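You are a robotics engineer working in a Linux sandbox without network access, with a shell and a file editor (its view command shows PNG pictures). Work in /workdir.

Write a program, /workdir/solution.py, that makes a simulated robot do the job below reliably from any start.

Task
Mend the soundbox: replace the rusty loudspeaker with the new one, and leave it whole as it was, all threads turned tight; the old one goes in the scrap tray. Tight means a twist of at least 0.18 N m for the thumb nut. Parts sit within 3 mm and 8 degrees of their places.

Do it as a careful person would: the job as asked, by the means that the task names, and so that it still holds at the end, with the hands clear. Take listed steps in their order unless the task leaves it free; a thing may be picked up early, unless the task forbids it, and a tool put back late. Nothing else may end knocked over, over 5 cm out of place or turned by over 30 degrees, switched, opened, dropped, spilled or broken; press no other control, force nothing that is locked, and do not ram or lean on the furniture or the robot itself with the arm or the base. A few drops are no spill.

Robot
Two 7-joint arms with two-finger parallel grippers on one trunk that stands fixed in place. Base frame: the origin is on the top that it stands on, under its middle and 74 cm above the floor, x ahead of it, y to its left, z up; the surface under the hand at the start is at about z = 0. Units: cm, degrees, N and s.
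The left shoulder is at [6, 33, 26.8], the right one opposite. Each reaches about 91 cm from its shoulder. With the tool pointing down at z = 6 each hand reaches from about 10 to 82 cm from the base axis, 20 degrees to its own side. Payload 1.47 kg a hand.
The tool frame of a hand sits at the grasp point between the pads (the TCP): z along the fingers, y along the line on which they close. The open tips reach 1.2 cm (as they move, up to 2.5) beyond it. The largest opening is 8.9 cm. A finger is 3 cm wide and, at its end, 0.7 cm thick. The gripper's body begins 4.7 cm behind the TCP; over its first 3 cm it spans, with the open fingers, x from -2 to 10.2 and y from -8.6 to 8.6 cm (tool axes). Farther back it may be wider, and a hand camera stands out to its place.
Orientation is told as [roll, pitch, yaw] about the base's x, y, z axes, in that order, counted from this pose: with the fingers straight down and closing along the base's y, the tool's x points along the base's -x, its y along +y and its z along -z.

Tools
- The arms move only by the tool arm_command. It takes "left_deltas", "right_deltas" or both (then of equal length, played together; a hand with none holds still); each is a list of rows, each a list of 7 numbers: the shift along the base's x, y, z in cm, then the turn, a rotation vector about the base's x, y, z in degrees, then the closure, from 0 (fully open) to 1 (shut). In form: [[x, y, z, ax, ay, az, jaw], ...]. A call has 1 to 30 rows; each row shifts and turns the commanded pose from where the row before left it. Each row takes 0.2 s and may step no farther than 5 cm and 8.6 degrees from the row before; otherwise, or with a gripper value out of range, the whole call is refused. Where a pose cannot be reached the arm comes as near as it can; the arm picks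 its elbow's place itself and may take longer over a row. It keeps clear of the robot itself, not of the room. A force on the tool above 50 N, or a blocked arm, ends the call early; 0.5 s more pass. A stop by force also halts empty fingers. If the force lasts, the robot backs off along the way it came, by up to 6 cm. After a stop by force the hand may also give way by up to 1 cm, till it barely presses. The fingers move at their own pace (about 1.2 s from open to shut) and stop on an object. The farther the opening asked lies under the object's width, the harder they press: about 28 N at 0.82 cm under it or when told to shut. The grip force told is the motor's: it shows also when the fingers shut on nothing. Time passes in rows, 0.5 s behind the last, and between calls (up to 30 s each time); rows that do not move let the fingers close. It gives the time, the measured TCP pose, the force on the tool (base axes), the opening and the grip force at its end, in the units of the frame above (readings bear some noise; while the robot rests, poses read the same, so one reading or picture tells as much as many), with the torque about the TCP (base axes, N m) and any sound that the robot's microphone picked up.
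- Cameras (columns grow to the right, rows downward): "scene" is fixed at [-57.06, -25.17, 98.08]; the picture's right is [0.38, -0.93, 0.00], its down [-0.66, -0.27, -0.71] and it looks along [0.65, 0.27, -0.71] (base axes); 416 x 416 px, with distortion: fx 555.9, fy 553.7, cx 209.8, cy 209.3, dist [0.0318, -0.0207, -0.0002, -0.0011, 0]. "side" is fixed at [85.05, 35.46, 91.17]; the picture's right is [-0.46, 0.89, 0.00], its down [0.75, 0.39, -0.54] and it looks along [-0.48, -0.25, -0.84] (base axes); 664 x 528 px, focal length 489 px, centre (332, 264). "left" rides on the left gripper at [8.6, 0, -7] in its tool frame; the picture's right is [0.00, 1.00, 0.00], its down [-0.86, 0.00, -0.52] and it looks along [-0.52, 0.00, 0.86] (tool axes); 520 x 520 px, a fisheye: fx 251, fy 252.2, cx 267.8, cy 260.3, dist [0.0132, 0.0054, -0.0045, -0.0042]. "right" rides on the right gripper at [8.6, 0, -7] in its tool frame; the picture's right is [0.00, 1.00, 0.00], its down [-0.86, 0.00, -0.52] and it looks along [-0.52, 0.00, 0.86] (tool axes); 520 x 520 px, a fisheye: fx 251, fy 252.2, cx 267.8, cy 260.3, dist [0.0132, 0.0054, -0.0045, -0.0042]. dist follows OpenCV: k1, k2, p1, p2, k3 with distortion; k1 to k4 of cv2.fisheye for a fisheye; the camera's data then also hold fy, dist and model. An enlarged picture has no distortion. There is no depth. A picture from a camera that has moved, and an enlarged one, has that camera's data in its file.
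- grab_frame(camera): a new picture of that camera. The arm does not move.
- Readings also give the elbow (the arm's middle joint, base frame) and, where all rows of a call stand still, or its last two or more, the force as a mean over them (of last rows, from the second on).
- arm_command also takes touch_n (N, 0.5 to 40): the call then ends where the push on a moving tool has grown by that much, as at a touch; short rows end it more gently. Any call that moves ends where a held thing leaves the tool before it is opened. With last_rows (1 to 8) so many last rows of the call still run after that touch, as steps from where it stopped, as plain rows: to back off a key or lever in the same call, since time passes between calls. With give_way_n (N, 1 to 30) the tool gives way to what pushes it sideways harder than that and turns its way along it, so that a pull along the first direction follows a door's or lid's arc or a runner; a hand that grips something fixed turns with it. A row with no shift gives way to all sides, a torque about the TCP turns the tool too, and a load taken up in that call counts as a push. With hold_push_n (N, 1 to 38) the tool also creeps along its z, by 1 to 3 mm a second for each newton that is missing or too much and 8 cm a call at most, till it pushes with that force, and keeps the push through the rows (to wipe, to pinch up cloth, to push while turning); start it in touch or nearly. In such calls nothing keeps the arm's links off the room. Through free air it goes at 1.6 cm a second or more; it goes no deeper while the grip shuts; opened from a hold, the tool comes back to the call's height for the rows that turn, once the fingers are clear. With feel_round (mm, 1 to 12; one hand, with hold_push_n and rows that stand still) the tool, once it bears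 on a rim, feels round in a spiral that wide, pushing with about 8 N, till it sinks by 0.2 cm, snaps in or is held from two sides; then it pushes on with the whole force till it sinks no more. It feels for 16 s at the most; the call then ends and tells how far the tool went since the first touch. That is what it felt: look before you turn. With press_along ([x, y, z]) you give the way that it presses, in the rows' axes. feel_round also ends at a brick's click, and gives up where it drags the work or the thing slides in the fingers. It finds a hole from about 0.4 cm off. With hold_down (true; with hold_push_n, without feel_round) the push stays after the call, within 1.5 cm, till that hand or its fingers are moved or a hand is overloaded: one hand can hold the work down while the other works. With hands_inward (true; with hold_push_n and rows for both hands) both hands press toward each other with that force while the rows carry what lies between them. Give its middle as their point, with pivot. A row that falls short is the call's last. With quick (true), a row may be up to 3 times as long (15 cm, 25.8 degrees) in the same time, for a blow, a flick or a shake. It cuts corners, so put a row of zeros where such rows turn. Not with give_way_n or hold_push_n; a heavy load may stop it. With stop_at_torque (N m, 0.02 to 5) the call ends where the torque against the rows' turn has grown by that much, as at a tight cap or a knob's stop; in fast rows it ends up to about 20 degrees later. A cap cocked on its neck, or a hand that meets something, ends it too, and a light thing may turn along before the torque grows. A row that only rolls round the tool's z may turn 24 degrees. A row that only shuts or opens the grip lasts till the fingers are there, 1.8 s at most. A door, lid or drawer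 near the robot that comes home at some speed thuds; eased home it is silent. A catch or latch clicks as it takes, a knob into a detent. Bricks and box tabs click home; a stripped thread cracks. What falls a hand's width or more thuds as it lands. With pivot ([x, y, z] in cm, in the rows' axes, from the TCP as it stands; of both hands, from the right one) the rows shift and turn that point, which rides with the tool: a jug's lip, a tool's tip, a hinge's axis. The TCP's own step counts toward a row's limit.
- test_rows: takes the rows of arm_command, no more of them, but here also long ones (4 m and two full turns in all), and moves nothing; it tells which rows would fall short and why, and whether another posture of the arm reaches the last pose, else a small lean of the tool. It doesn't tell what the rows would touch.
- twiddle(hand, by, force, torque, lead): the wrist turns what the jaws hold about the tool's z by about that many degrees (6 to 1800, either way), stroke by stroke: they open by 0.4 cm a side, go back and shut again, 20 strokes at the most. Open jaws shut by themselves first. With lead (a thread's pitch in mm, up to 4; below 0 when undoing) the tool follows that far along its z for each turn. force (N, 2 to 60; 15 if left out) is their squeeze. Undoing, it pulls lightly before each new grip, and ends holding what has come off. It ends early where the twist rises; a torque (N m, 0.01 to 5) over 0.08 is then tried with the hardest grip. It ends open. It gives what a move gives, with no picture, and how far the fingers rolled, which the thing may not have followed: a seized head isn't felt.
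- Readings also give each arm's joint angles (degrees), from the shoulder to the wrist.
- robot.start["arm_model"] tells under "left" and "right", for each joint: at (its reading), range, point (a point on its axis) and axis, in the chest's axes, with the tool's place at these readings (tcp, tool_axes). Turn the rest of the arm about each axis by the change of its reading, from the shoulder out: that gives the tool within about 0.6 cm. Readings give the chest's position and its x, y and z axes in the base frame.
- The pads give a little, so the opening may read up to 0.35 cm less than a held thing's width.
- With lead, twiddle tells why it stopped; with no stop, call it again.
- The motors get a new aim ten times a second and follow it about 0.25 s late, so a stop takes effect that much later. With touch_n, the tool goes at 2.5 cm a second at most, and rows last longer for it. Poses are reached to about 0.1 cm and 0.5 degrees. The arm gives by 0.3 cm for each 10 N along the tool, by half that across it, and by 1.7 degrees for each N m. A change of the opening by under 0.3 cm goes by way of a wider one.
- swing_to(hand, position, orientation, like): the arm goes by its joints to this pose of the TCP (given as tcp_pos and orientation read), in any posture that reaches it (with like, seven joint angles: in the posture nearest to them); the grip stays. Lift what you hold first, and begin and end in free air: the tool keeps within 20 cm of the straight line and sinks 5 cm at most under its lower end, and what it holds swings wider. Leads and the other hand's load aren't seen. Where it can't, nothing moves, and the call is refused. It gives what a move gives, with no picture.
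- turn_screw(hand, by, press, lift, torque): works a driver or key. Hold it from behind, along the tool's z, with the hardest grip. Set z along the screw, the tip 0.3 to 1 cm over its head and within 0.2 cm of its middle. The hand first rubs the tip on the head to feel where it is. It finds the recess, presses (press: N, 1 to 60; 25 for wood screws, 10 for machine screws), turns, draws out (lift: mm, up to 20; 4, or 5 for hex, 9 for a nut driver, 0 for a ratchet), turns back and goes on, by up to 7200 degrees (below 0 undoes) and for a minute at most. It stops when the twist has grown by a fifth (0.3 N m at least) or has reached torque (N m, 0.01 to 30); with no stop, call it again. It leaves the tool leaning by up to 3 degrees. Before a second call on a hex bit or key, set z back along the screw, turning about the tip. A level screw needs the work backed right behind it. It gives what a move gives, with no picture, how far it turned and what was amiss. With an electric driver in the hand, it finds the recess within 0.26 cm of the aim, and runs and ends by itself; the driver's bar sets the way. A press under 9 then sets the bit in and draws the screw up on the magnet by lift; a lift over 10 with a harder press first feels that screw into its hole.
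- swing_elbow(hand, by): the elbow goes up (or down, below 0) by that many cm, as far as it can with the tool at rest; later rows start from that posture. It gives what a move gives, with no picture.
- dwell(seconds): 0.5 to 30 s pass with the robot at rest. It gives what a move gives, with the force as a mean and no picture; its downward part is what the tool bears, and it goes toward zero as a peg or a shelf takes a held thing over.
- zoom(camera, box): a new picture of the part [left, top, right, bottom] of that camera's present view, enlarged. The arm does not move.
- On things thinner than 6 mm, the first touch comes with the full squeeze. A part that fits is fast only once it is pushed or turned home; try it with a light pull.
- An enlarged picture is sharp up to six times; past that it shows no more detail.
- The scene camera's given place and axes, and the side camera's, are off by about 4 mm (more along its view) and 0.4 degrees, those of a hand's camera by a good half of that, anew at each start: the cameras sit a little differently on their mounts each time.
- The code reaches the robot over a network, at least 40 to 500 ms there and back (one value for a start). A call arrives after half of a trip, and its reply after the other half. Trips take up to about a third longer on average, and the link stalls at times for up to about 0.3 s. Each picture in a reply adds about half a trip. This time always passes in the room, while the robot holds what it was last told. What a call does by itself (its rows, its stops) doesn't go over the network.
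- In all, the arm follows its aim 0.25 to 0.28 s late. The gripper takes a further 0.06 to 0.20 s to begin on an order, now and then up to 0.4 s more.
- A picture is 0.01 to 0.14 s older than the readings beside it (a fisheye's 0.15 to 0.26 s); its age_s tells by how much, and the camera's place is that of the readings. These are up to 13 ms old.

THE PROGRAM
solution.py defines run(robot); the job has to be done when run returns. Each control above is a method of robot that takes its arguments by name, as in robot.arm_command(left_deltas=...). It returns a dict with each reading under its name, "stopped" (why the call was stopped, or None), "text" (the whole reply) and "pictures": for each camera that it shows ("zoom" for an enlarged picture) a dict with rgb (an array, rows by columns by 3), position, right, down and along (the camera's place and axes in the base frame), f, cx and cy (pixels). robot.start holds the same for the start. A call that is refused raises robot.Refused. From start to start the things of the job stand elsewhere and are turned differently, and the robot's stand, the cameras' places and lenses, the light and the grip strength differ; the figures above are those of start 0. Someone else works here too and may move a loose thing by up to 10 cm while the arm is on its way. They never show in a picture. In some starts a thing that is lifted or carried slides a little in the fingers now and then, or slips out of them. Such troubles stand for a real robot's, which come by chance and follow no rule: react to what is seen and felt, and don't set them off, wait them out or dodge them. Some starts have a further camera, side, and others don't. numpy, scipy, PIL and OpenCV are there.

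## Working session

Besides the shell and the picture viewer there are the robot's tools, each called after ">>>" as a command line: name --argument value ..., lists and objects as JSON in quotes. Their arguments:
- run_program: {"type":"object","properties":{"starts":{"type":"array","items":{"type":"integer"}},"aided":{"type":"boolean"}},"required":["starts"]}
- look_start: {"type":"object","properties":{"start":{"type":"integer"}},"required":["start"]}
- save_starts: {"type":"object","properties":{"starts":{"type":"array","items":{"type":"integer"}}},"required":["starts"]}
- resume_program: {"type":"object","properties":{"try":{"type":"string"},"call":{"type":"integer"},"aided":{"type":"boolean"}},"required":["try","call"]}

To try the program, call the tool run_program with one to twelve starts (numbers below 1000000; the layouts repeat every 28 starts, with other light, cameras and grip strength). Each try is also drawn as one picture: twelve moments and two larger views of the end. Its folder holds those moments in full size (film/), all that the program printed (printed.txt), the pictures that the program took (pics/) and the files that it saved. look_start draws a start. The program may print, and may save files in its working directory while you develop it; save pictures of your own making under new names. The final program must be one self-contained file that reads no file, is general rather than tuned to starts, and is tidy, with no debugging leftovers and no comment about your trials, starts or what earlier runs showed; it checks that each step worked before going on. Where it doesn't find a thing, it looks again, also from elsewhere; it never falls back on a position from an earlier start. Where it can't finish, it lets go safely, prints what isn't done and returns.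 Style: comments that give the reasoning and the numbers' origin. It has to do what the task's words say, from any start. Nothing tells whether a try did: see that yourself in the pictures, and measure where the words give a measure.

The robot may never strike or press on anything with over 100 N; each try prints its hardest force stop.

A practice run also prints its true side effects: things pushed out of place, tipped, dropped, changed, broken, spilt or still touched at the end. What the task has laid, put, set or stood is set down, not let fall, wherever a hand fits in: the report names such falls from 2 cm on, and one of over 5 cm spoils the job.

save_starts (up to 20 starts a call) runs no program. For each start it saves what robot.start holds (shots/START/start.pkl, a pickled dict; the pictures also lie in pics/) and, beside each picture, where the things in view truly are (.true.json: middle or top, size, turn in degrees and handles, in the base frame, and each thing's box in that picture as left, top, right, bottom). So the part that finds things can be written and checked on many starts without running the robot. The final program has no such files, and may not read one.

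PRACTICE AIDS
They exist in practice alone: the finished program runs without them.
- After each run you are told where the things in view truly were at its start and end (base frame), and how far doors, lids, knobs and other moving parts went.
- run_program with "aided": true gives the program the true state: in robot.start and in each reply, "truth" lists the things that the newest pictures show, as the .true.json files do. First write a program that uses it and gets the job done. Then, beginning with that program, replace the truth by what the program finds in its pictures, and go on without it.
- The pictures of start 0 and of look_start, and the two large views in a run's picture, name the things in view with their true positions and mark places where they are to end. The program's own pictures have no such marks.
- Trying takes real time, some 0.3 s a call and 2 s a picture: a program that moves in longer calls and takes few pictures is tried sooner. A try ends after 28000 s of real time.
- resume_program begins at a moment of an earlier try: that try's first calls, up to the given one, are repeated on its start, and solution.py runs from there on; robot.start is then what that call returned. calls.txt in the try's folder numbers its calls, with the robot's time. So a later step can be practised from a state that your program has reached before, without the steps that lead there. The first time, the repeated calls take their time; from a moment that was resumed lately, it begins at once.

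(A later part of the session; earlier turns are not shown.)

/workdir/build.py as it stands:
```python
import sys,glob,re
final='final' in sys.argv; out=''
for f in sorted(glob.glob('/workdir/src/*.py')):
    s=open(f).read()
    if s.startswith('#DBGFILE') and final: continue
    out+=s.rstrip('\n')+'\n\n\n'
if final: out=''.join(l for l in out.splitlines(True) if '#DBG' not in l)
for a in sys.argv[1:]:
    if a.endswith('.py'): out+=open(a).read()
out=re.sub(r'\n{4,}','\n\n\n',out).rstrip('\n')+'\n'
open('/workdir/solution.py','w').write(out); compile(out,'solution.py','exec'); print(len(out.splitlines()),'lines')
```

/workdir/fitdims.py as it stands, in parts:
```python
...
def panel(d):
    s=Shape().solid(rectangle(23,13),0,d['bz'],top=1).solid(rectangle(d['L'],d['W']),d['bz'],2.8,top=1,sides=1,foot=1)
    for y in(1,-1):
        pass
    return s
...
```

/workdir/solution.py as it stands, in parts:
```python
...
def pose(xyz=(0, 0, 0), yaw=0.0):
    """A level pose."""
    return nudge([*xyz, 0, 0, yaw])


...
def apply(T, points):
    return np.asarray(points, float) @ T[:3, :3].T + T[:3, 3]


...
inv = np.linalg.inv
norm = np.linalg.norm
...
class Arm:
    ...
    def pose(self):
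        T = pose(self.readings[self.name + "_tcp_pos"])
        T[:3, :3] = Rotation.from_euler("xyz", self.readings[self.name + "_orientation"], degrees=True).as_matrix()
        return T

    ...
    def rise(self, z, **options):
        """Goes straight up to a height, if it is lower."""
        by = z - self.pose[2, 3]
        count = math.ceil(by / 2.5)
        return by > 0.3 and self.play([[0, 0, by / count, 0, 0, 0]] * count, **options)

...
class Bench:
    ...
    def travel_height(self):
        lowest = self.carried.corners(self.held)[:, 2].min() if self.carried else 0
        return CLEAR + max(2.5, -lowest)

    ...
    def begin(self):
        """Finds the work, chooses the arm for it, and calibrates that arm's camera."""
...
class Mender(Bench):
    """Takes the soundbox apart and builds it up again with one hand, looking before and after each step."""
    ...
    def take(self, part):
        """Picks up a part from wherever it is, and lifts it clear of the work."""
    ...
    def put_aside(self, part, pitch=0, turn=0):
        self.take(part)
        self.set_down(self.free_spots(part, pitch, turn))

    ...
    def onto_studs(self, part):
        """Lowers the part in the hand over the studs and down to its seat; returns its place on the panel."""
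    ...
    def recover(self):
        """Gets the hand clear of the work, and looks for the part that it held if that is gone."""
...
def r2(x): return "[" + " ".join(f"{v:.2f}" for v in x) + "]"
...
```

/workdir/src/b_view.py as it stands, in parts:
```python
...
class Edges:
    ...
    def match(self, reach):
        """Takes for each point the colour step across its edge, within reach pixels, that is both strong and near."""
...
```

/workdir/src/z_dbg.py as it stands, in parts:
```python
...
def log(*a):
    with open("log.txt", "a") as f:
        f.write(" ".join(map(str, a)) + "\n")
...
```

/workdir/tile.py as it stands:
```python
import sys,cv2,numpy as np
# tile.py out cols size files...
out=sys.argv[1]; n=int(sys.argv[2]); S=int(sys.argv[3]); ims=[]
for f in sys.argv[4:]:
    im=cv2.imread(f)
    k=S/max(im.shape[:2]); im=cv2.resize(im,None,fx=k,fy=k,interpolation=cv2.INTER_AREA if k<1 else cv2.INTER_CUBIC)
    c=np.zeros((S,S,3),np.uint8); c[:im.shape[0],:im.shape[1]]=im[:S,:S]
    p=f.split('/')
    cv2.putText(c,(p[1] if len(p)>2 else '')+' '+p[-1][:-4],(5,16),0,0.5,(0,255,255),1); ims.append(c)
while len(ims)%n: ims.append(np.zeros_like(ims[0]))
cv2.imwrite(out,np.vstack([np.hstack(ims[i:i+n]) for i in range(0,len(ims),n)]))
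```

```bash
cd /workdir && python3 build.py final && python3 summ.py 046; grep -n "STEP\|SETBACK\|AIM\|SEAT\|held \[" runs/046_start160/log.txt | tail -75 | cut -c1-150
```

```text
1558 lines
046_start140 miss llc jam 0 rolled [] badfits 0 j3 51 j7 151 F6 cannot 0 slides takenut[-0.2,0.2,0.3,1.2] low
046_start141 miss  jam 0 rolled [] badfits 0 j3 34 j7 139 F4 cannot 0 slides low
046_start142 miss nn jam 0 rolled [] badfits 0 j3 40 j7 157 F7 cannot 0 slides low
046_start143 miss snnnnn jam 0 rolled [] badfits 25 j3 73 j7 147 F6 cannot 0 slides takenut[0.2,-0.2,0.8,-0.5] low 22nut:0.60/0.80 27nut:0.83/0.58 28nut:0.97/0.45 31nut:0.84/0.45 40nut:0.71/0.41 44nut:0.63/0.89 50nut:0.69/0.95
046_start144 miss lnn jam 0 rolled [] badfits 0 j3 57 j7 153 F8 cannot 0 slides takestrap[-0.1,0.1,0.1,0.1] low
046_start145 miss llnnn jam 0 rolled [] badfits 0 j3 40 j7 146 F10 cannot 0 slides takenut[0.2,-0.2,-1.4,0.5] low
046_start146 miss nnnn jam 0 rolled [] badfits 0 j3 51 j7 141 F2 cannot 0 slides low
046_start147 miss nn jam 0 rolled [] badfits 1 j3 54 j7 145 F8 cannot 0 slides low
046_start148 miss  jam 0 rolled [] badfits 1 j3 38 j7 159 F8 cannot 0 slides fit strap[-0.1,0.1,-1.9,-0.0] low 80pan:0.69/0.86
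046_start149 miss  jam 0 rolled [] badfits 3 j3 109 j7 156 F10 cannot 0 slides takenut[-0.1,0.4,1.9,-0.1] takecover[0.0,-0.1,0.2,0.2] fit strap[-0.1,0.1,-2.4,-0.0] low
046_start150 miss ssnnnnnnn jam 0 rolled [] badfits 0 j3 47 j7 139 F3 cannot 0 slides fit loudspeaker[0.0,-0.3,0.2,0.0] fit cover[0.0,0.5,-0.3,-0.0] low 71cov:0.63/0.97
046_start160 miss lsnnnnnnnnnnnnnnnnnnn jam 0 rolled [] badfits 0 j3 117 j7 144 F5 cannot 9 slides fit strap[0.0,-0.1,0.2,-0.0] fit nut[-0.3,0.2,0.8,-1.6] low
308:   AIM new loudspeaker [0.00 0.00] off [-0.04 -0.07 0.01 0.34 -0.08 -0.19] True
311:   held [0.01 0.04 -4.21 0.03 -0.06 -179.95]
317:   AIM new loudspeaker [0.00 0.00] off [0.04 -0.01 -0.63 -0.14 0.18 0.03] False
320:   SEAT new loudspeaker [0.02 0.02 0.04 -0.04 -0.22 0.03]
322:   held [-0.01 0.04 -4.20 -0.39 -0.11 -179.95]
329:   SEATED new loudspeaker [-0.05 0.05 0.00 0.00 0.00 0.02]
330:STEP fit the clamp strap
342:   held [0.04 0.03 -2.84 -2.89 -0.33 179.87]
346:   held [-0.01 0.04 -2.78 1.67 0.27 -179.95]
356:   AIM clamp strap [0.00 0.00] off [-0.09 0.01 -0.07 -0.23 0.24 0.03] True
359:   held [-0.01 0.04 -2.91 1.83 0.26 -179.95]
371:   AIM clamp strap [0.00 0.00] off [0.04 -0.04 -0.61 0.36 0.04 0.41] False
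374:   SEAT clamp strap [-0.00 0.07 0.03 -0.33 -0.06 -0.19]
376:   held [-0.03 0.04 -2.90 -1.13 -0.19 179.99]
383:   SEATED clamp strap [-0.01 -0.05 0.00 0.00 0.00 -0.37]
384:STEP fit the rear cover
395:   held [-0.02 0.06 -7.29 0.32 -0.31 179.98]
398:   held [-0.02 0.05 -7.29 0.23 -0.21 179.98]
405:   AIM rear cover [0.00 0.00] off [0.02 0.09 -0.59 -0.37 0.04 -0.15] False
408:   SEAT rear cover [-0.06 -0.03 0.12 0.14 -0.16 0.05]
410:   held [-0.02 0.05 -7.28 0.33 -0.18 179.97]
417:   SEATED rear cover [0.06 0.04 0.00 0.00 0.00 0.07]
418:STEP fit the thumb nut
430:   held [-0.02 0.03 -2.82 -0.17 -0.01 179.80]
434:   held [-0.03 0.03 -2.82 -0.50 -0.08 -157.82]
440:   AIM thumb nut [0.00 0.00] off [0.10 0.04 -0.70 -0.32 0.34 -0.01] False
442:   SEAT thumb nut [0.04 -0.01 -0.01 0.08 -0.06 -0.01]
444:   held [-0.02 0.03 -2.82 -0.60 -0.12 -158.07]
505:   SEATED thumb nut [-0.01 -0.04 0.00 0.00 0.00 -0.43]
506:STEP fit the thumb nut
517:   held [0.01 0.03 -2.74 0.03 -0.11 179.84]
520:   held [0.08 0.04 -2.74 0.16 -0.05 -157.31]
529:   AIM thumb nut [0.00 0.00] off [-0.08 -0.05 -0.05 -0.01 0.08 -0.00] True
532:   held [0.11 0.06 -2.74 -0.07 0.41 -157.25]
545:   AIM thumb nut [0.00 0.00] off [-0.10 0.03 -0.04 0.18 0.11 -0.01] True
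548:   held [0.11 0.05 -2.74 0.02 0.25 -156.99]
558:   AIM thumb nut [0.00 0.00] off [0.05 -0.02 -0.09 0.28 -0.38 0.35] True
561:   held [0.10 0.02 -2.74 -0.55 -0.05 -156.93]
569:   AIM thumb nut [0.07 0.00] off [-0.08 0.07 -0.06 -0.01 -0.02 -0.01] True
572:   held [0.08 0.03 -2.74 -0.63 0.01 -156.76]
579:   AIM thumb nut [-0.07 0.00] off [0.01 0.02 -0.11 0.02 0.04 0.00] True
582:   held [0.10 0.02 -2.74 -0.73 0.28 -156.82]
587:   AIM thumb nut [0.00 0.07] off [-0.05 -0.03 -0.04 -0.01 0.05 -0.06] True
590:   held [0.10 0.02 -2.74 -0.73 0.41 -156.58]
596:   AIM thumb nut [-0.00 -0.07] off [-0.08 -0.00 -0.06 0.08 -0.03 -0.06] True
599:   held [0.10 0.02 -2.74 -0.97 0.50 -157.01]
612:   AIM thumb nut [0.08 0.08] off [-0.13 -0.11 -0.05 -0.19 -0.15 -0.17] True
615:   held [0.07 0.04 -2.74 -0.80 0.24 -157.02]
623:   AIM thumb nut [-0.08 -0.08] off [0.05 0.09 -0.11 -0.05 -0.01 -0.49] True
626:   held [0.10 0.02 -2.74 -0.89 0.30 -157.06]
639:   AIM thumb nut [-0.08 0.08] off [0.01 -0.07 -0.05 -0.21 0.07 0.25] True
642:   held [0.13 0.03 -2.74 -0.83 0.59 -157.16]
652:   AIM thumb nut [0.08 -0.08] off [-0.10 0.10 -0.04 -0.01 -0.04 -0.45] True
655:   held [0.10 0.03 -2.74 -0.89 0.62 -157.06]
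663:   AIM thumb nut [0.17 0.00] off [-0.13 0.09 -0.04 -0.39 -0.29 0.05] True
666:   held [0.10 0.03 -2.74 -0.90 0.67 -157.26]
671:   AIM thumb nut [-0.17 0.00] off [0.19 -0.00 -0.26 0.24 0.23 -0.02] True
674:   held [0.11 0.02 -2.74 -0.93 0.69 -157.21]
687:   AIM thumb nut [0.00 0.17] off [-0.04 -0.21 -0.06 0.06 0.05 0.06] True
690:   held [0.09 0.03 -2.74 -1.09 0.77 -157.10]
698:   AIM thumb nut [-0.00 -0.17] off [-0.09 0.20 -0.05 -0.01 -0.33 -0.02] True
701:   held [0.09 0.03 -2.74 -1.35 0.80 -157.03]
707:   AIM thumb nut [0.16 0.16] off [-0.17 -0.21 -0.04 0.07 0.06 0.06] True
710:   held [0.13 0.04 -2.74 -1.36 0.77 -157.42]
723:   AIM thumb nut [-0.16 -0.16] off [0.12 0.13 -0.11 0.04 -0.04 -0.37] True
726:   held [-0.14 0.04 -2.52 -0.55 -0.88 -157.50]
731:   AIM thumb nut [-0.16 0.16] off [0.14 -0.07 0.17 0.01 -0.04 0.05] True
734:   held [-0.10 0.03 -2.52 -1.03 -1.18 -157.23]
747:   AIM thumb nut [0.16 -0.16] off [-0.13 0.12 0.06 0.03 0.06 -0.03] True
749:SETBACK the thumb nut does not go over the studs
753:   held [-0.11 0.02 -2.52 -1.30 -0.59 -157.35]
759:   AIM thumb nut [0.00 0.00] off [-0.06 -0.06 -0.58 0.01 -0.07 0.02] False
761:   SEAT thumb nut [-0.05 -0.05 0.13 -0.09 -0.07 0.02]
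763:   held [-0.12 0.03 -2.52 -1.44 -0.41 -157.61]
824:   SEATED thumb nut [-0.02 -0.01 0.00 0.00 0.00 -12.05]
```

```bash
cd /workdir && sed -n '500,560p;720,770p' runs/046_start160/log.txt | cut -c1-190
```

```text
1347 r arm 3  [15.59 -6.12 15.61] [0.0, 0.0, -63.7] F [-0.4, 0.6, -1.1] gap 4.25 e 4 j 13 -53  
1348 r arm 2  [15.55 -6.05 18.83] [0.0, 0.0, -63.8] F [0.5, -0.3, -0.6] gap 4.25 e 4 j 12 -53  
1350 r arm 7  [14.94 -16.17 18.92] [0.1, -0.1, -94.5] F [-0.2, -0.1, 0.4] gap 4.25 e 6 j 11 -33  
   fit 76  panel [15.13 -11.99 -0.02] yaw 86.2 tilt 0.3 edges 0.99 col 0.86
   fit 77  thumb nut [15.58 -6.11 7.27] yaw 108.2 tilt 0.2 edges 0.79 col 0.97
   SEATED thumb nut [-0.01 -0.04 0.00 0.00 0.00 -0.43]
STEP fit the thumb nut
1357 r arm 25  [33.88 -65.92 12.90] [0.1, 0.0, 123.0] F [-0.5, -0.6, 0.0] gap 4.25 e 0 j -28 7  
1359 r arm 1  [33.87 -65.90 12.90] [0.1, 0.1, 123.1] F [0.0, 0.5, 1.4] gap 4.44 e 0 j -28 7  
   fit 78  thumb nut [33.99 -65.97 -0.02] yaw -56.9 tilt 0.7 edges 0.93 col 0.97
1363 r arm 17 {'touch_n': 5} [34.15 -65.88 5.20] [-0.1, -0.1, 122.8] F [-0.2, -0.5, 0.4] gap 4.44 e 3 j -26 0  
   fit 79  thumb nut [33.97 -65.94 0.03] yaw -56.9 tilt 0.4 edges 0.93 col 0.97
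1366 r arm 11 {'touch_n': 5} [33.92 -65.89 2.72] [-0.1, -0.1, 122.8] F [-0.2, 0.5, 0.8] gap 4.44 e 4 j -24 -3  
1368 r arm 2  [33.93 -65.90 2.74] [-0.1, -0.1, 122.8] F [0.7, -0.8, 0.3] gap 4.44 e 4 j -24 -3  
1369 r arm 1  [34.01 -65.95 2.70] [-0.1, -0.1, 122.8] F [-0.2, -0.2, -0.7] gap 2.48 e 4 j -24 -3  
1374 r arm 5 {'touch_n': 10} [33.97 -65.98 14.34] [-0.1, -0.1, 122.8] F [0.2, 0.5, -0.4] gap 2.48 e 0 j -28 8  
   fit 80 held thumb nut [34.00 -66.09 11.71] yaw -57.3 tilt 0.9 edges 0.81 col 0.00
   held [0.01 0.03 -2.74 0.03 -0.11 179.84]
1381 r arm 25  [14.84 -17.75 14.32] [0.0, 0.2, -93.8] F [-0.3, 0.2, -0.5] gap 2.4 e 3 j 6 -32  
   fit 81 held thumb nut [14.88 -17.65 11.77] yaw 108.9 tilt 0.5 edges 0.79 col 0.00
   held [0.08 0.04 -2.74 0.16 -0.05 -157.31]
   fit 82  panel [15.15 -11.97 0.02] yaw 86.1 tilt 0.2 edges 0.96 col 0.83
1384 r arm 7 {'touch_n': 5} [14.72 -17.88 11.85] [0.0, 0.2, -93.8] F [-0.9, 0.7, -0.5] gap 2.4 e 3 j 7 -32  
1385 r arm 2  [14.72 -17.74 11.94] [0.0, 0.2, -93.8] F [-0.2, 0.2, -0.1] gap 2.4 e 3 j 7 -31  
1386 r arm 1  [14.72 -17.74 11.94] [0.0, 0.2, -93.8] F [0.0, 0.2, -0.6] gap 2.4 e 3 j 7 -31  
1386 r arm 1  [14.71 -17.94 12.05] [0.0, 0.2, -93.8] F [0.3, 0.3, -0.4] gap 2.4 e 3 j 7 -32  
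1387 r arm 1  [14.71 -17.73 12.02] [0.4, -0.2, -93.8] F [0.6, 0.1, -1.0] gap 2.4 e 3 j 8 -31  
1388 r arm 1  [14.73 -17.76 12.01] [0.0, 0.2, -93.8] F [-0.8, 0.5, 0.2] gap 2.4 e 3 j 7 -31  
1390 r arm 10 {'touch_n': 3} [14.67 -17.70 11.69] [0.0, 0.2, -93.8] F [-0.1, -0.2, 0.4] gap 2.4 e 3 j 7 -31 stopped in row 6 (right hand): the force on the tool changed by as much as was ask
   AIM thumb nut [0.00 0.00] off [-0.08 -0.05 -0.05 -0.01 0.08 -0.00] True
1391 r arm 1  [14.59 -17.78 12.97] [-0.2, 0.0, -93.8] F [-0.1, 0.0, -0.9] gap 2.4 e 3 j 7 -31  
   fit 83 held thumb nut [14.62 -17.70 10.41] yaw 109.0 tilt 0.2 edges 0.82 col 0.00
   held [0.11 0.06 -2.74 -0.07 0.41 -157.25]
   fit 84  panel [15.15 -11.99 0.00] yaw 86.1 tilt 0.2 edges 0.92 col 0.86
1393 r arm 4 {'touch_n': 5} [14.79 -17.77 11.99] [-0.3, -0.1, -93.8] F [-0.3, 0.1, 0.2] gap 2.4 e 3 j 7 -32  
1394 r arm 2  [14.72 -17.68 12.09] [-0.2, -0.1, -93.8] F [-0.2, 0.0, -1.3] gap 2.4 e 3 j 7 -31  
1395 r arm 1  [14.70 -17.70 11.94] [-0.3, -0.1, -93.8] F [-0.2, 0.7, -0.9] gap 2.4 e 3 j 7 -31  
1396 r arm 1  [14.78 -17.76 11.96] [-0.3, 0.0, -93.8] F [-0.1, 0.7, -0.5] gap 2.4 e 3 j 7 -32  
1397 r arm 1  [14.78 -17.76 11.95] [-0.3, -0.1, -93.8] F [0.2, -0.2, -1.2] gap 2.4 e 3 j 7 -32  
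1398 r arm 1  [14.65 -17.76 12.04] [-0.2, 0.0, -93.8] F [-0.1, 0.8, 0.1] gap 2.4 e 3 j 7 -31  
1398 r arm 1  [14.76 -17.77 11.90] [-0.3, -0.1, -93.8] F [0.2, -0.1, 0.4] gap 2.4 e 3 j 7 -32  
1399 r arm 1  [14.78 -17.77 11.99] [-0.2, 0.0, -93.8] F [-0.4, 0.6, 0.3] gap 2.4 e 3 j 7 -32  
1400 r arm 1  [14.64 -17.78 11.98] [-0.4, -0.3, -93.8] F [0.3, 0.4, -0.2] gap 2.4 e 3 j 7 -31  
1401 r arm 1  [14.66 -17.76 11.97] [-0.5, -0.3, -93.8] F [-0.1, -0.3, -0.6] gap 2.4 e 3 j 7 -31  
1403 r arm 10 {'touch_n': 3} [14.75 -17.66 11.70] [-0.1, 0.0, -93.8] F [0.8, -0.2, 0.3] gap 2.4 e 3 j 7 -31 stopped in row 5 (right hand): the force on the tool changed by as much as was ask
   AIM thumb nut [0.00 0.00] off [-0.10 0.03 -0.04 0.18 0.11 -0.01] True
1404 r arm 1  [14.65 -17.78 12.87] [-0.2, 0.0, -93.8] F [0.3, -0.1, -0.9] gap 2.4 e 3 j 7 -31  
   fit 85 held thumb nut [14.69 -17.70 10.31] yaw 109.3 tilt 0.3 edges 0.81 col 0.00
   held [0.11 0.05 -2.74 0.02 0.25 -156.99]
   fit 86  panel [15.15 -11.97 0.02] yaw 86.1 tilt 0.2 edges 0.93 col 0.86
1406 r arm 4 {'touch_n': 5} [14.79 -17.78 12.08] [-0.2, 0.0, -93.8] F [-0.3, -0.4, 0.1] gap 2.4 e 3 j 7 -32  
1407 r arm 2  [14.71 -17.71 11.96] [-0.2, 0.0, -93.8] F [0.0, -0.4, -1.3] gap 2.4 e 3 j 7 -31  
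1408 r arm 1  [14.80 -17.77 12.06] [-0.2, 0.0, -93.8] F [-0.1, 0.1, -0.1] gap 2.4 e 3 j 7 -32  
1409 r arm 1  [14.71 -17.70 12.01] [-0.2, 0.0, -93.8] F [0.3, -0.1, -1.5] gap 2.4 e 3 j 7 -31  
1410 r arm 1  [14.78 -17.78 11.99] [-0.2, 0.0, -93.8] F [0.7, 0.2, -0.3] gap 2.4 e 3 j 7 -32  
1410 r arm 1  [14.68 -17.70 11.97] [-0.2, 0.0, -93.8] F [-0.8, 0.6, 0.3] gap 2.4 e 3 j 7 -31  
1411 r arm 1  [14.73 -17.77 11.93] [-0.2, 0.0, -93.8] F [-0.1, 0.0, -0.9] gap 2.4 e 3 j 7 -32  
1413 r arm 9 {'touch_n': 3} [14.70 -17.80 11.65] [0.1, -0.4, -93.4] F [-0.9, -0.3, 0.2] gap 2.4 e 3 j 7 -31 stopped in row 6 (right hand): the force on the tool changed by as much as was ask
   AIM thumb nut [0.00 0.00] off [0.05 -0.02 -0.09 0.28 -0.38 0.35] True
1414 r arm 1  [14.68 -17.69 13.02] [0.1, -0.3, -93.4] F [-1.5, 0.3, 0.0] gap 2.4 e 3 j 7 -31  
   fit 87 held thumb nut [14.72 -17.63 10.45] yaw 109.7 tilt 0.7 edges 0.77 col 0.00
1541 r arm 1  [14.90 -17.88 12.06] [-0.4, -1.0, -93.8] F [0.1, 0.2, -0.4] gap 2.4 e 3 j 7 -32  
1542 r arm 1  [14.75 -17.88 12.01] [-0.3, -1.0, -94.1] F [0.0, -0.3, 0.7] gap 2.4 e 3 j 7 -31  
1544 r arm 10 {'touch_n': 3} [14.83 -17.85 11.63] [-0.3, -1.1, -94.2] F [-0.8, -1.0, 0.8] gap 2.4 e 3 j 7 -31 stopped in row 7 (right hand): the force on the tool changed by as much as was a
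   AIM thumb nut [-0.16 -0.16] off [0.12 0.13 -0.11 0.04 -0.04 -0.37] True
1544 r arm 1  [14.91 -17.80 12.88] [-0.4, -1.1, -93.7] F [0.4, -1.3, -1.2] gap 2.4 e 3 j 7 -32  
   fit 115 held thumb nut [14.94 -17.71 10.36] yaw 108.8 tilt 1.4 edges 0.81 col 0.00
   held [-0.14 0.04 -2.52 -0.55 -0.88 -157.50]
   fit 116  panel [15.15 -12.00 -0.01] yaw 86.1 tilt 0.2 edges 0.92 col 0.86
1547 r arm 6 {'touch_n': 5} [14.51 -18.19 11.86] [0.7, -0.2, -93.7] F [-0.1, 0.6, -0.8] gap 2.4 e 3 j 8 -31  
1548 r arm 2  [14.51 -18.18 11.87] [0.7, -0.2, -93.7] F [-0.2, -0.2, -0.6] gap 2.4 e 3 j 8 -31  
1551 r arm 11 {'touch_n': 3} [14.59 -18.13 11.69] [0.7, -0.3, -93.7] F [0.9, -0.6, -0.2] gap 2.4 e -14 j -33 0 stopped in row 4 (right hand): the force on the tool changed by as much as was 
   AIM thumb nut [-0.16 0.16] off [0.14 -0.07 0.17 0.01 -0.04 0.05] True
1552 r arm 1  [14.38 -18.17 12.73] [1.0, -0.5, -93.8] F [0.8, 0.3, -0.4] gap 2.4 e -14 j -31 1  
   fit 117 held thumb nut [14.46 -18.13 10.19] yaw 109.0 tilt 1.9 edges 0.83 col 0.00
   held [-0.10 0.03 -2.52 -1.03 -1.18 -157.23]
   fit 118  panel [15.13 -12.02 0.02] yaw 86.1 tilt 0.2 edges 0.93 col 0.86
1554 r arm 5 {'touch_n': 5} [14.87 -17.85 11.79] [1.0, -0.5, -93.8] F [-0.1, 0.1, -0.5] gap 2.4 e -14 j -33 0  
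1555 r arm 2  [14.87 -17.85 11.79] [1.0, -0.5, -93.8] F [-0.2, 0.0, -0.7] gap 2.4 e -14 j -33 0  
1556 r arm 1  [14.82 -17.76 11.81] [1.0, -0.5, -93.8] F [-0.6, 0.2, 0.1] gap 2.4 e -14 j -33 1  
1557 r arm 1  [14.82 -17.79 11.69] [0.6, -0.9, -93.8] F [-0.3, -0.1, -0.1] gap 2.4 e -14 j -33 0  
1558 r arm 1  [14.81 -17.79 11.77] [1.0, -0.5, -93.8] F [0.4, 0.2, -1.0] gap 2.4 e -14 j -33 0  
1559 r arm 1  [14.75 -17.87 11.75] [1.0, -0.5, -93.8] F [-0.4, 0.9, -1.0] gap 2.4 e -14 j -33 1  
1559 r arm 1  [14.81 -17.95 11.75] [1.0, -0.5, -93.9] F [0.5, 0.0, -0.5] gap 2.4 e -14 j -33 0  
1560 r arm 1  [14.88 -17.86 11.74] [1.0, -0.5, -93.8] F [0.1, -0.5, -0.4] gap 2.4 e -14 j -33 0  
1561 r arm 1  [14.80 -17.79 11.69] [1.0, -0.6, -93.8] F [-0.5, 0.6, 0.3] gap 2.4 e -14 j -33 0  
1562 r arm 1  [14.81 -17.78 11.79] [1.0, -0.5, -93.8] F [-0.5, 0.9, -0.6] gap 2.4 e -14 j -33 0  
1564 r arm 10 {'touch_n': 3} [14.77 -17.87 11.58] [1.0, -0.5, -93.8] F [-0.4, -0.1, -0.2] gap 2.4 e -14 j -33 0 stopped in row 5 (right hand): the force on the tool changed by as much as was
   AIM thumb nut [0.16 -0.16] off [-0.13 0.12 0.06 0.03 0.06 -0.03] True
1564 r arm 1  [14.83 -17.94 12.80] [1.0, -0.5, -93.9] F [0.7, 0.3, -0.3] gap 2.4 e -14 j -31 0  
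SETBACK the thumb nut does not go over the studs
1565 r arm 1  [14.86 -17.88 14.10] [1.0, -0.5, -93.8] F [0.4, 0.2, -1.1] gap 2.4 e -15 j -29 0  
1566 r arm 3  [14.69 -17.95 14.08] [0.6, -0.8, -86.6] F [-0.5, 0.6, -0.8] gap 2.4 e -16 j -30 -6  
   fit 119 held thumb nut [14.74 -17.93 11.52] yaw 116.0 tilt 2.1 edges 0.82 col 0.00
   held [-0.11 0.02 -2.52 -1.30 -0.59 -157.35]
   fit 120  panel [15.15 -11.99 0.01] yaw 86.1 tilt 0.1 edges 0.93 col 0.83
1570 r arm 7 {'touch_n': 5} [14.72 -17.99 11.67] [1.0, -0.6, -86.7] F [0.3, 0.4, -0.6] gap 2.4 e -15 j -34 -6  
1571 r arm 2  [14.72 -18.00 11.76] [0.6, -0.9, -86.6] F [0.0, 0.8, -0.1] gap 2.4 e -15 j -34 -6  
1572 r arm 1  [14.72 -17.99 11.76] [0.6, -0.9, -86.6] F [0.8, 0.3, -0.1] gap 2.4 e -15 j -34 -6  
1574 r arm 10 {'touch_n': 3} [14.65 -17.91 10.94] [0.6, -0.9, -86.6] F [0.2, 0.3, -1.0] gap 2.4 e -14 j -35 -6  
   AIM thumb nut [0.00 0.00] off [-0.06 -0.06 -0.58 0.01 -0.07 0.02] False
1576 r arm 11 {'touch_n': 4} [14.65 -17.91 10.40] [0.5, -0.9, -86.6] F [-0.7, -1.4, -0.5] gap 2.4 e -14 j -36 -6 stopped in row 7 (right hand): the force on the tool changed by as much as wa
   SEAT thumb nut [-0.05 -0.05 0.13 -0.09 -0.07 0.02]
   fit 121 held thumb nut [14.70 -17.86 7.85] yaw 115.7 tilt 0.8 edges 0.82 col 0.00
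   held [-0.12 0.03 -2.52 -1.44 -0.41 -157.61]
1578 r arm 1  [14.67 -17.89 10.43] [0.5, -0.9, -86.6] F [-0.3, 0.4, -1.2] gap 3.81 e -14 j -36 -6  
1586 r twi 0 {'by': 90, 'torque': 0.26} [14.63 -17.93 10.47] [0.7, 0.2, -176.4] F [0.5, -0.6, 0.8] gap 3.74 e -8 j -21 72  ['fingers rolled: 90.0', 'strokes: 2']
1589 r arm 13  [14.69 -17.84 10.48] [0.9, 0.3, -86.5] F [0.5, 0.8, -0.5] gap 3.78 e -16 j -39 -4  
1597 r twi 0 {'by': 90, 'torque': 0.26} [14.78 -17.89 10.39] [-0.5, 0.9, -176.6] F [-1.3, 0.1, 0.6] gap 3.7 e -13 j -32 80  ['fingers rolled: 90.0', 'strokes: 2']
1600 r arm 13  [14.74 -17.86 10.37] [-0.6, 0.8, -86.4] F [1.0, 0.3, 0.7] gap 3.78 e -21 j -50 2  
1608 r twi 0 {'by': 90, 'torque': 0.26} [14.78 -17.94 10.34] [-0.7, -0.3, -176.7] F [-0.2, 1.0, 0.0] gap 3.72 e -12 j -30 76  ['fingers rolled: 90.0', 'strokes: 2']
1611 r arm 13  [14.78 -17.90 10.34] [-1.0, -0.4, -86.6] F [0.6, 0.0, 0.0] gap 3.82 e -20 j -47 0  
```

```bash
cd /workdir && cat > aimstat.py <<'EOF'
import glob,re,sys,numpy as np
from PIL import Image, ImageDraw
rows={}
for d in sorted(sum([glob.glob(f'runs/{r}_*') for r in sys.argv[1:]],[])):
    held=None;raw=None;hz=None;seq=0
    for l in open(d+'/log.txt'):
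        m=re.match(r'\d+ [lr] \w+ \d+ .*?\[(\S+) (\S+) (\S+)\] \[',l)
        if m: hz=float(m[3])
        m=re.match(r'\s+fit \d+ held .*?\[(\S+) (\S+) (\S+)\]',l)
        if m: raw=float(m[3])-hz
        m=re.match(r'\s+held \[(.*)\]',l)
        if m: held=np.array(m[1].split(),float)
        if l.startswith('STEP'): seq+=1
        m=re.match(r'\s+AIM (.*?) \[(.*?)\] off \[(.*?)\] (\w+)',l)
        if m:
            off=np.array(m[3].split(),float)
            rows.setdefault(m[1],[]).append((d,seq,*off[:3],raw-held[2],held[0]))
im=Image.new('RGB',(1400,700),'white');D=ImageDraw.Draw(im)
for k,(name,R) in enumerate(rows.items()):
    A=np.array([r[2:] for r in R]); ok=A[:,2]<-.35
    print(name,len(A),'ok',ok.sum(),'mean ok',A[ok,:2].mean(0).round(3),A[ok,:2].std(0).round(3),'mean miss',A[~ok,:2].mean(0).round(3) if (~ok).any() else '', 'partial',((A[:,2]<-.18)&~ok).sum(),'raw dz',A[:,3].mean().round(3),A[:,3].std().round(3))
    if name=='thumb nut':
        for x,y,z,dz,hx in A:
            c='green' if z<-.35 else 'orange' if z<-.18 else 'red'
            D.ellipse([350+x*1200-4,350-y*1200-4,350+x*1200+4,350-y*1200+4],fill=c)
            D.ellipse([1050+x*1200-4,500-dz*1500-4,1050+x*1200+4,500-dz*1500+4],fill=c)
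        for v in (-.2,-.1,0,.1,.2):
            D.line([350+v*1200,0,350+v*1200,700],fill='gray');D.line([0,350+v*1200,700,350+v*1200],fill='gray')
            D.line([1050+v*1200,0,1050+v*1200,700],fill='gray');D.line([700,500-v*1500,1400,500-v*1500],fill='gray')
im.save('v/aim.png')
EOF
python3 aimstat.py 025 031 035 046
```

```text
new loudspeaker 53 ok 47 mean ok [-0.021 -0.006] [0.079 0.037] mean miss [0.017 0.013] partial 0 raw dz -0.002 0.006
clamp strap 59 ok 46 mean ok [-0.008 -0.01 ] [0.079 0.036] mean miss [-0.009  0.035] partial 1 raw dz 0.008 0.024
rear cover 54 ok 46 mean ok [-0.013  0.005] [0.074 0.054] mean miss [ 0.029 -0.024] partial 2 raw dz -0.024 0.058
thumb nut 221 ok 94 mean ok [ 0.015 -0.009] [0.052 0.04 ] mean miss [-0.021  0.008] partial 4 raw dz 0.116 0.046
```

View /workdir/v/aim.png

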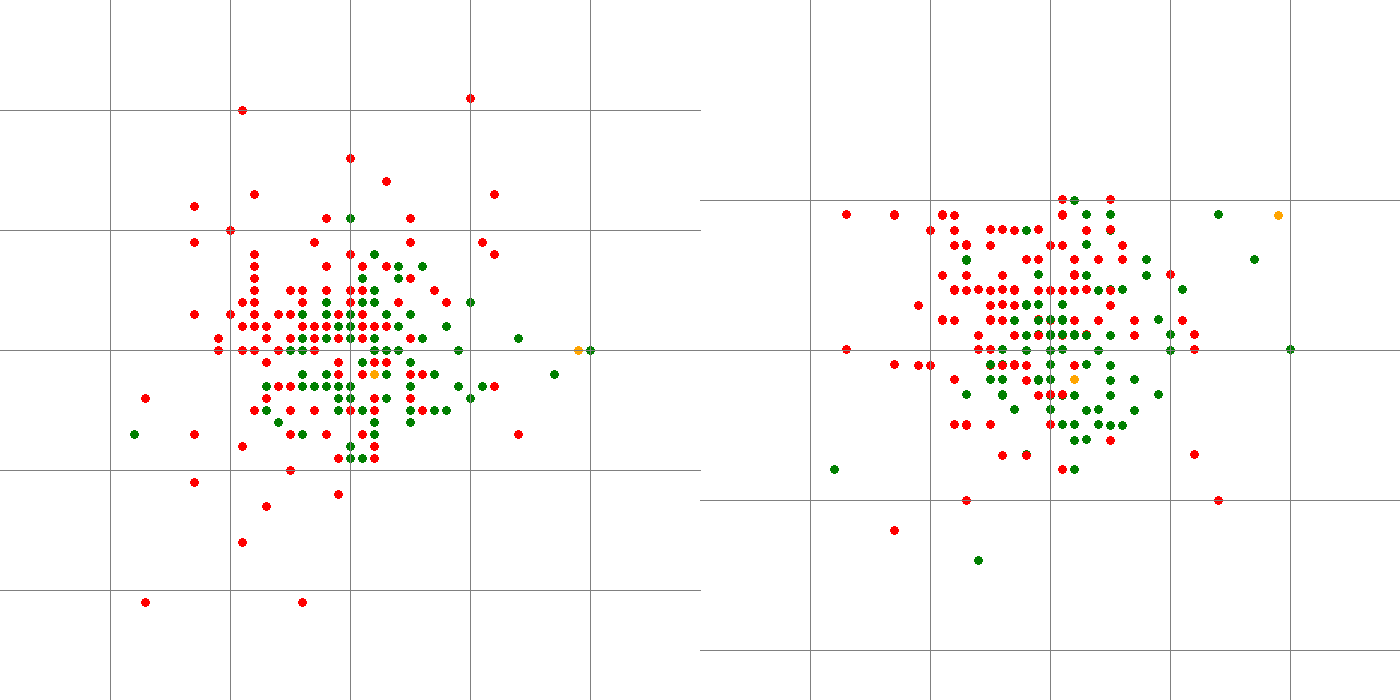

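```bash
cd /workdir && cat >> aimstat.py <<'EOF'
from scipy.optimize import minimize
R=rows['thumb nut'];A=np.array([r[2:] for r in R]); ok=A[:,2]<-.18
def nll(p,use):
    a,b,c,r,s=p
    d=np.hypot(A[:,0]-a-use*b*A[:,3],A[:,1]-c); P=1/(1+np.exp((d-r)/abs(s)))
    return -np.log(np.where(ok,P,1-P)+1e-9).sum()
for use in (0,1):
    o=minimize(nll,[0,0,0,.06,.03],args=(use,),method='Nelder-Mead',options=dict(maxiter=5000)); print(use,o.x.round(3),o.fun.round(1))
# per placement: final success offset and number of tries
import itertools
out=[]
for k,g in itertools.groupby(R,key=lambda r:r[:2]):
    g=list(g); out.append((len(g),g[-1][2],g[-1][3],g[-1][5],k[0][5:]))
print(np.bincount([o[0] for o in out]))
for o in sorted(out)[-14:]: print(o)
EOF
python3 aimstat.py 025 031 035 046 | tail -18; python3 tile.py v/t.png 4 350 runs/046_start160/fit080.jpg runs/046_start160/fit081.jpg runs/046_start160/fit085.jpg runs/046_start160/fit119.jpg
```

```text
thumb nut 221 ok 94 mean ok [ 0.015 -0.009] [0.052 0.04 ] mean miss [-0.021  0.008] partial 4 raw dz 0.116 0.046
0 [ 0.084 -0.034 -0.036  0.101  0.048] 128.4
1 [-0.019  0.96  -0.044  0.112  0.039] 114.8
[ 0 47 25  6  3  5  1  1  1  0  1  0  0  0  0  0  0  0  1  0  1]
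(4, np.float64(-0.18), np.float64(-0.07), np.float64(0.020000000000000462), '035_start90')
(4, np.float64(-0.07), np.float64(-0.05), np.float64(0.1599999999999997), '035_start84')
(4, np.float64(0.05), np.float64(-0.05), np.float64(0.14000000000000146), '035_start103')
(5, np.float64(0.05), np.float64(0.03), np.float64(0.19000000000000083), '035_start104')
(5, np.float64(0.08), np.float64(-0.05), np.float64(0.1600000000000006), '025_start53')
(5, np.float64(0.09), np.float64(-0.0), np.float64(0.1200000000000001), '035_start104')
(5, np.float64(0.1), np.float64(-0.04), np.float64(0.11000000000000076), '035_start89')
(5, np.float64(0.11), np.float64(-0.03), np.float64(0.14000000000000057), '046_start146')
(6, np.float64(0.06), np.float64(0.07), np.float64(0.04999999999999938), '046_start143')
(7, np.float64(0.02), np.float64(0.01), np.float64(0.14999999999999947), '031_start70')
(8, np.float64(0.17), np.float64(-0.02), np.float64(0.16000000000000103), '046_start150')
(10, np.float64(0.02), np.float64(0.08), np.float64(0.1999999999999993), '025_start47')
(18, np.float64(0.2), np.float64(-0.0), np.float64(0.10000000000000009), '031_start76')
(20, np.float64(-0.06), np.float64(-0.06), np.float64(-0.04000000000000048), '046_start160')
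```

View /workdir/runs/046_start160/fit085.jpg

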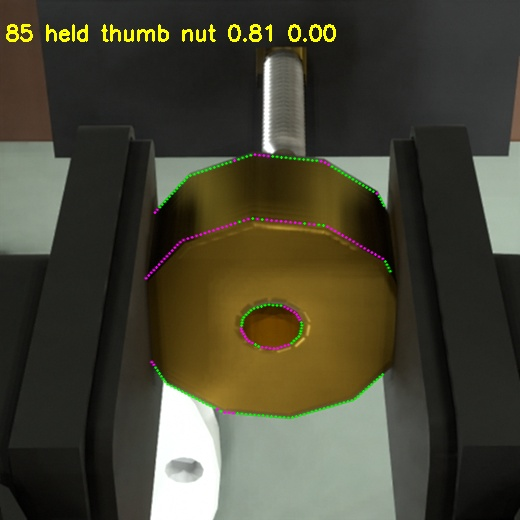

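```bash
cd /workdir && sed -n 1,40p run_nut.py; python3 - <<'EOF'
import json,glob
f=sorted(glob.glob('shots/*/pics/*.true.json')+glob.glob('shots/*/*.true.json'))[0]; print(f); print(open(f).read()[:900])
EOF
grep -h "SEAT thumb" runs/0{25,31,35,46}_*/log.txt | awk '{print $6}' | sort -n | awk '{a[NR]=$1} END{print NR,a[1],a[int(NR*.1)],a[int(NR/2)],a[int(NR*.9)],a[NR-3],a[NR]}'
```

```text
# ---- practice only: drops a nut from a pitched hand, to exercise stand_up
import random
def tr(m, tag):
    th = [t for c in (m.arm.name, "scene") for t in m.robot.grab_frame(camera=c)["truth"] if t["name"] == "thumb nut"]
    th = sorted(th, key=lambda t: norm(np.array(t["centre"][:2]) - m.nuts[0].pose[:2, 3]))[:1]
    T = m.nuts[0].pose
    log("TRUTH", tag, [(t["centre"], t["tilt"]) for t in th], "seen", r2(apply(T, NUT_MIDDLE)), round(tilt_of(T)))
_tip, _su = Mender.tip_out, Mender.stand_up
def tip(self, *a):
    _tip(self, *a); tr(self, "tipped")
def su(self, *a):
    tr(self, "found"); _su(self, *a); tr(self, "stood")
Mender.tip_out, Mender.stand_up = tip, su
def run(robot):
    m = Mender(robot); m.begin(); nut = m.nuts[0]; arm = m.arm
    random.seed(int(abs(robot.start["left_tcp_pos"][0]) * 1000))
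    def retry(f):
        for attempt in range(10):
            try:
                if attempt: m.recover()
                f(); return True
            except (Setback, robot.Refused) as e:
                log("SETBACK", e)
    def drop():
        m.take(nut)
        p = 45
        _, h = m.go([(at_height(T, 14.5), at_height(T @ pitched(p), random.uniform(8, 13))) for T in (arm.from_polar(*arm.polar(T)[:2], 0, 0) for T in m.free_spots(nut, 45))])
        arm.move(h, step=2)
        arm.spread(6); robot.dwell(seconds=1); log("DROPPED", round(p))
        arm.move(pose([*arm.pose[:2, 3], 15], yaw_of(arm.pose))); arm.spread(0)
    for k in range(3):
        if not (retry(drop) and retry(m.recover)): print("FAILED"); return
shots/0/pics/000_left.true.json
{"time_s": 0.0, "things": [{"name": "speaker panel", "centre": [38.3, 12.7, 4.5], "size": [23.0, 13.0, 9.0], "yaw": -103.0, "tilt": 0, "foot_top_z": [0.0, 9.0], "box": [69, 112, 220, 235]}, {"name": "new loudspeaker", "centre": [60.2, 37.6, 2.3], "size": [13.4, 5.0, 3.1], "yaw": -136.0, "tilt": 21, "foot_top_z": [0.0, 4.7], "box": [263, 265, 331, 316]}, {"name": "rear cover", "centre": [38.3, 12.7, 5.7], "size": [14.6, 5.9, 5.8], "yaw": -103.0, "tilt": 0, "foot_top_z": [2.8, 8.7], "box": [72, 146, 184, 227]}, {"name": "thumb nut", "centre": [39.6, 18.4, 8.0], "size": [2.6, 2.6, 1.5], "yaw": -103.0, "tilt": 0, "foot_top_z": [7.3, 8.8], "box": [144, 188, 167, 211]}, {"name": "thumb nut", "centre": [36.9, 6.9, 8.0], "size": [2.6, 2.6, 1.5], "yaw": -103.0, "tilt": 0, "foot_top_z": [7.3, 8.8], "box": [72, 178, 93, 200]}, {"name": "pod scrap", "top": [13.4, -10.3, 0.4], "size": [19.4, 12.4], "
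99 -0.12 -0.08 -0.04 0.01 0.38 0.66
```

```bash
cd /workdir && cat > run_aim.py <<'EOF'

# ---- practice only: compares the measured hold of a nut with the truth
_bf = best_fit
LAST = {}
def best_fit(*a, **k):
    LAST["T"], e = _bf(*a, **k)
    return LAST["T"], e
_mh = Mender.measure_hold
def mh(self):
    before = self.arm.pose @ self.held
    ok = _mh(self)
    if self.carried in self.nuts:
        raw, kept, hand = LAST["T"], self.carried.pose, self.arm.pose
        th = [t for t in self.robot.grab_frame(camera=self.arm.name)["truth"] if t["name"] == "thumb nut"]
        if th:
            c = np.array(min(th, key=lambda t: norm(np.array(t["centre"]) - kept[:3, 3]))["centre"])
            log("HOLD", "true", r2(apply(inv(hand), c - [0, 0, 0.75])), "raw", r2(apply(inv(hand), raw[:3, 3])), "kept", r2(apply(inv(hand), kept[:3, 3])), self.arm.gap, round(hand[2, 3]))
    return ok
Mender.measure_hold = mh
def run(robot):
    m = Mender(robot); m.begin(); nut = m.nuts[0]; arm = m.arm
    def retry(f):
        for attempt in range(5):
            try:
                if attempt: m.recover()
                f(); return True
            except (Setback, robot.Refused) as e:
                log("SETBACK", e)
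    def on():
        m.take(nut); m.onto_studs(nut)
        th = [t for t in robot.grab_frame(camera=arm.name)["truth"] if t["name"] == "thumb nut"]
        est = (m.panel.pose @ m.places[nut])[:3, 3]
        c = np.array(min(th, key=lambda t: norm(np.array(t["centre"]) - est))["centre"])
        log("STUD", "true-est", r2(arm.pose[:3, :3].T @ (c - est)))
        arm.rise(m.travel_height())
    retry(lambda: m.put_aside(nut))
    for k in range(3):
        log("STEP")
        retry(on); retry(lambda: m.put_aside(nut))
EOF
python3 build.py run_aim.py
```

```text
1647 lines
```

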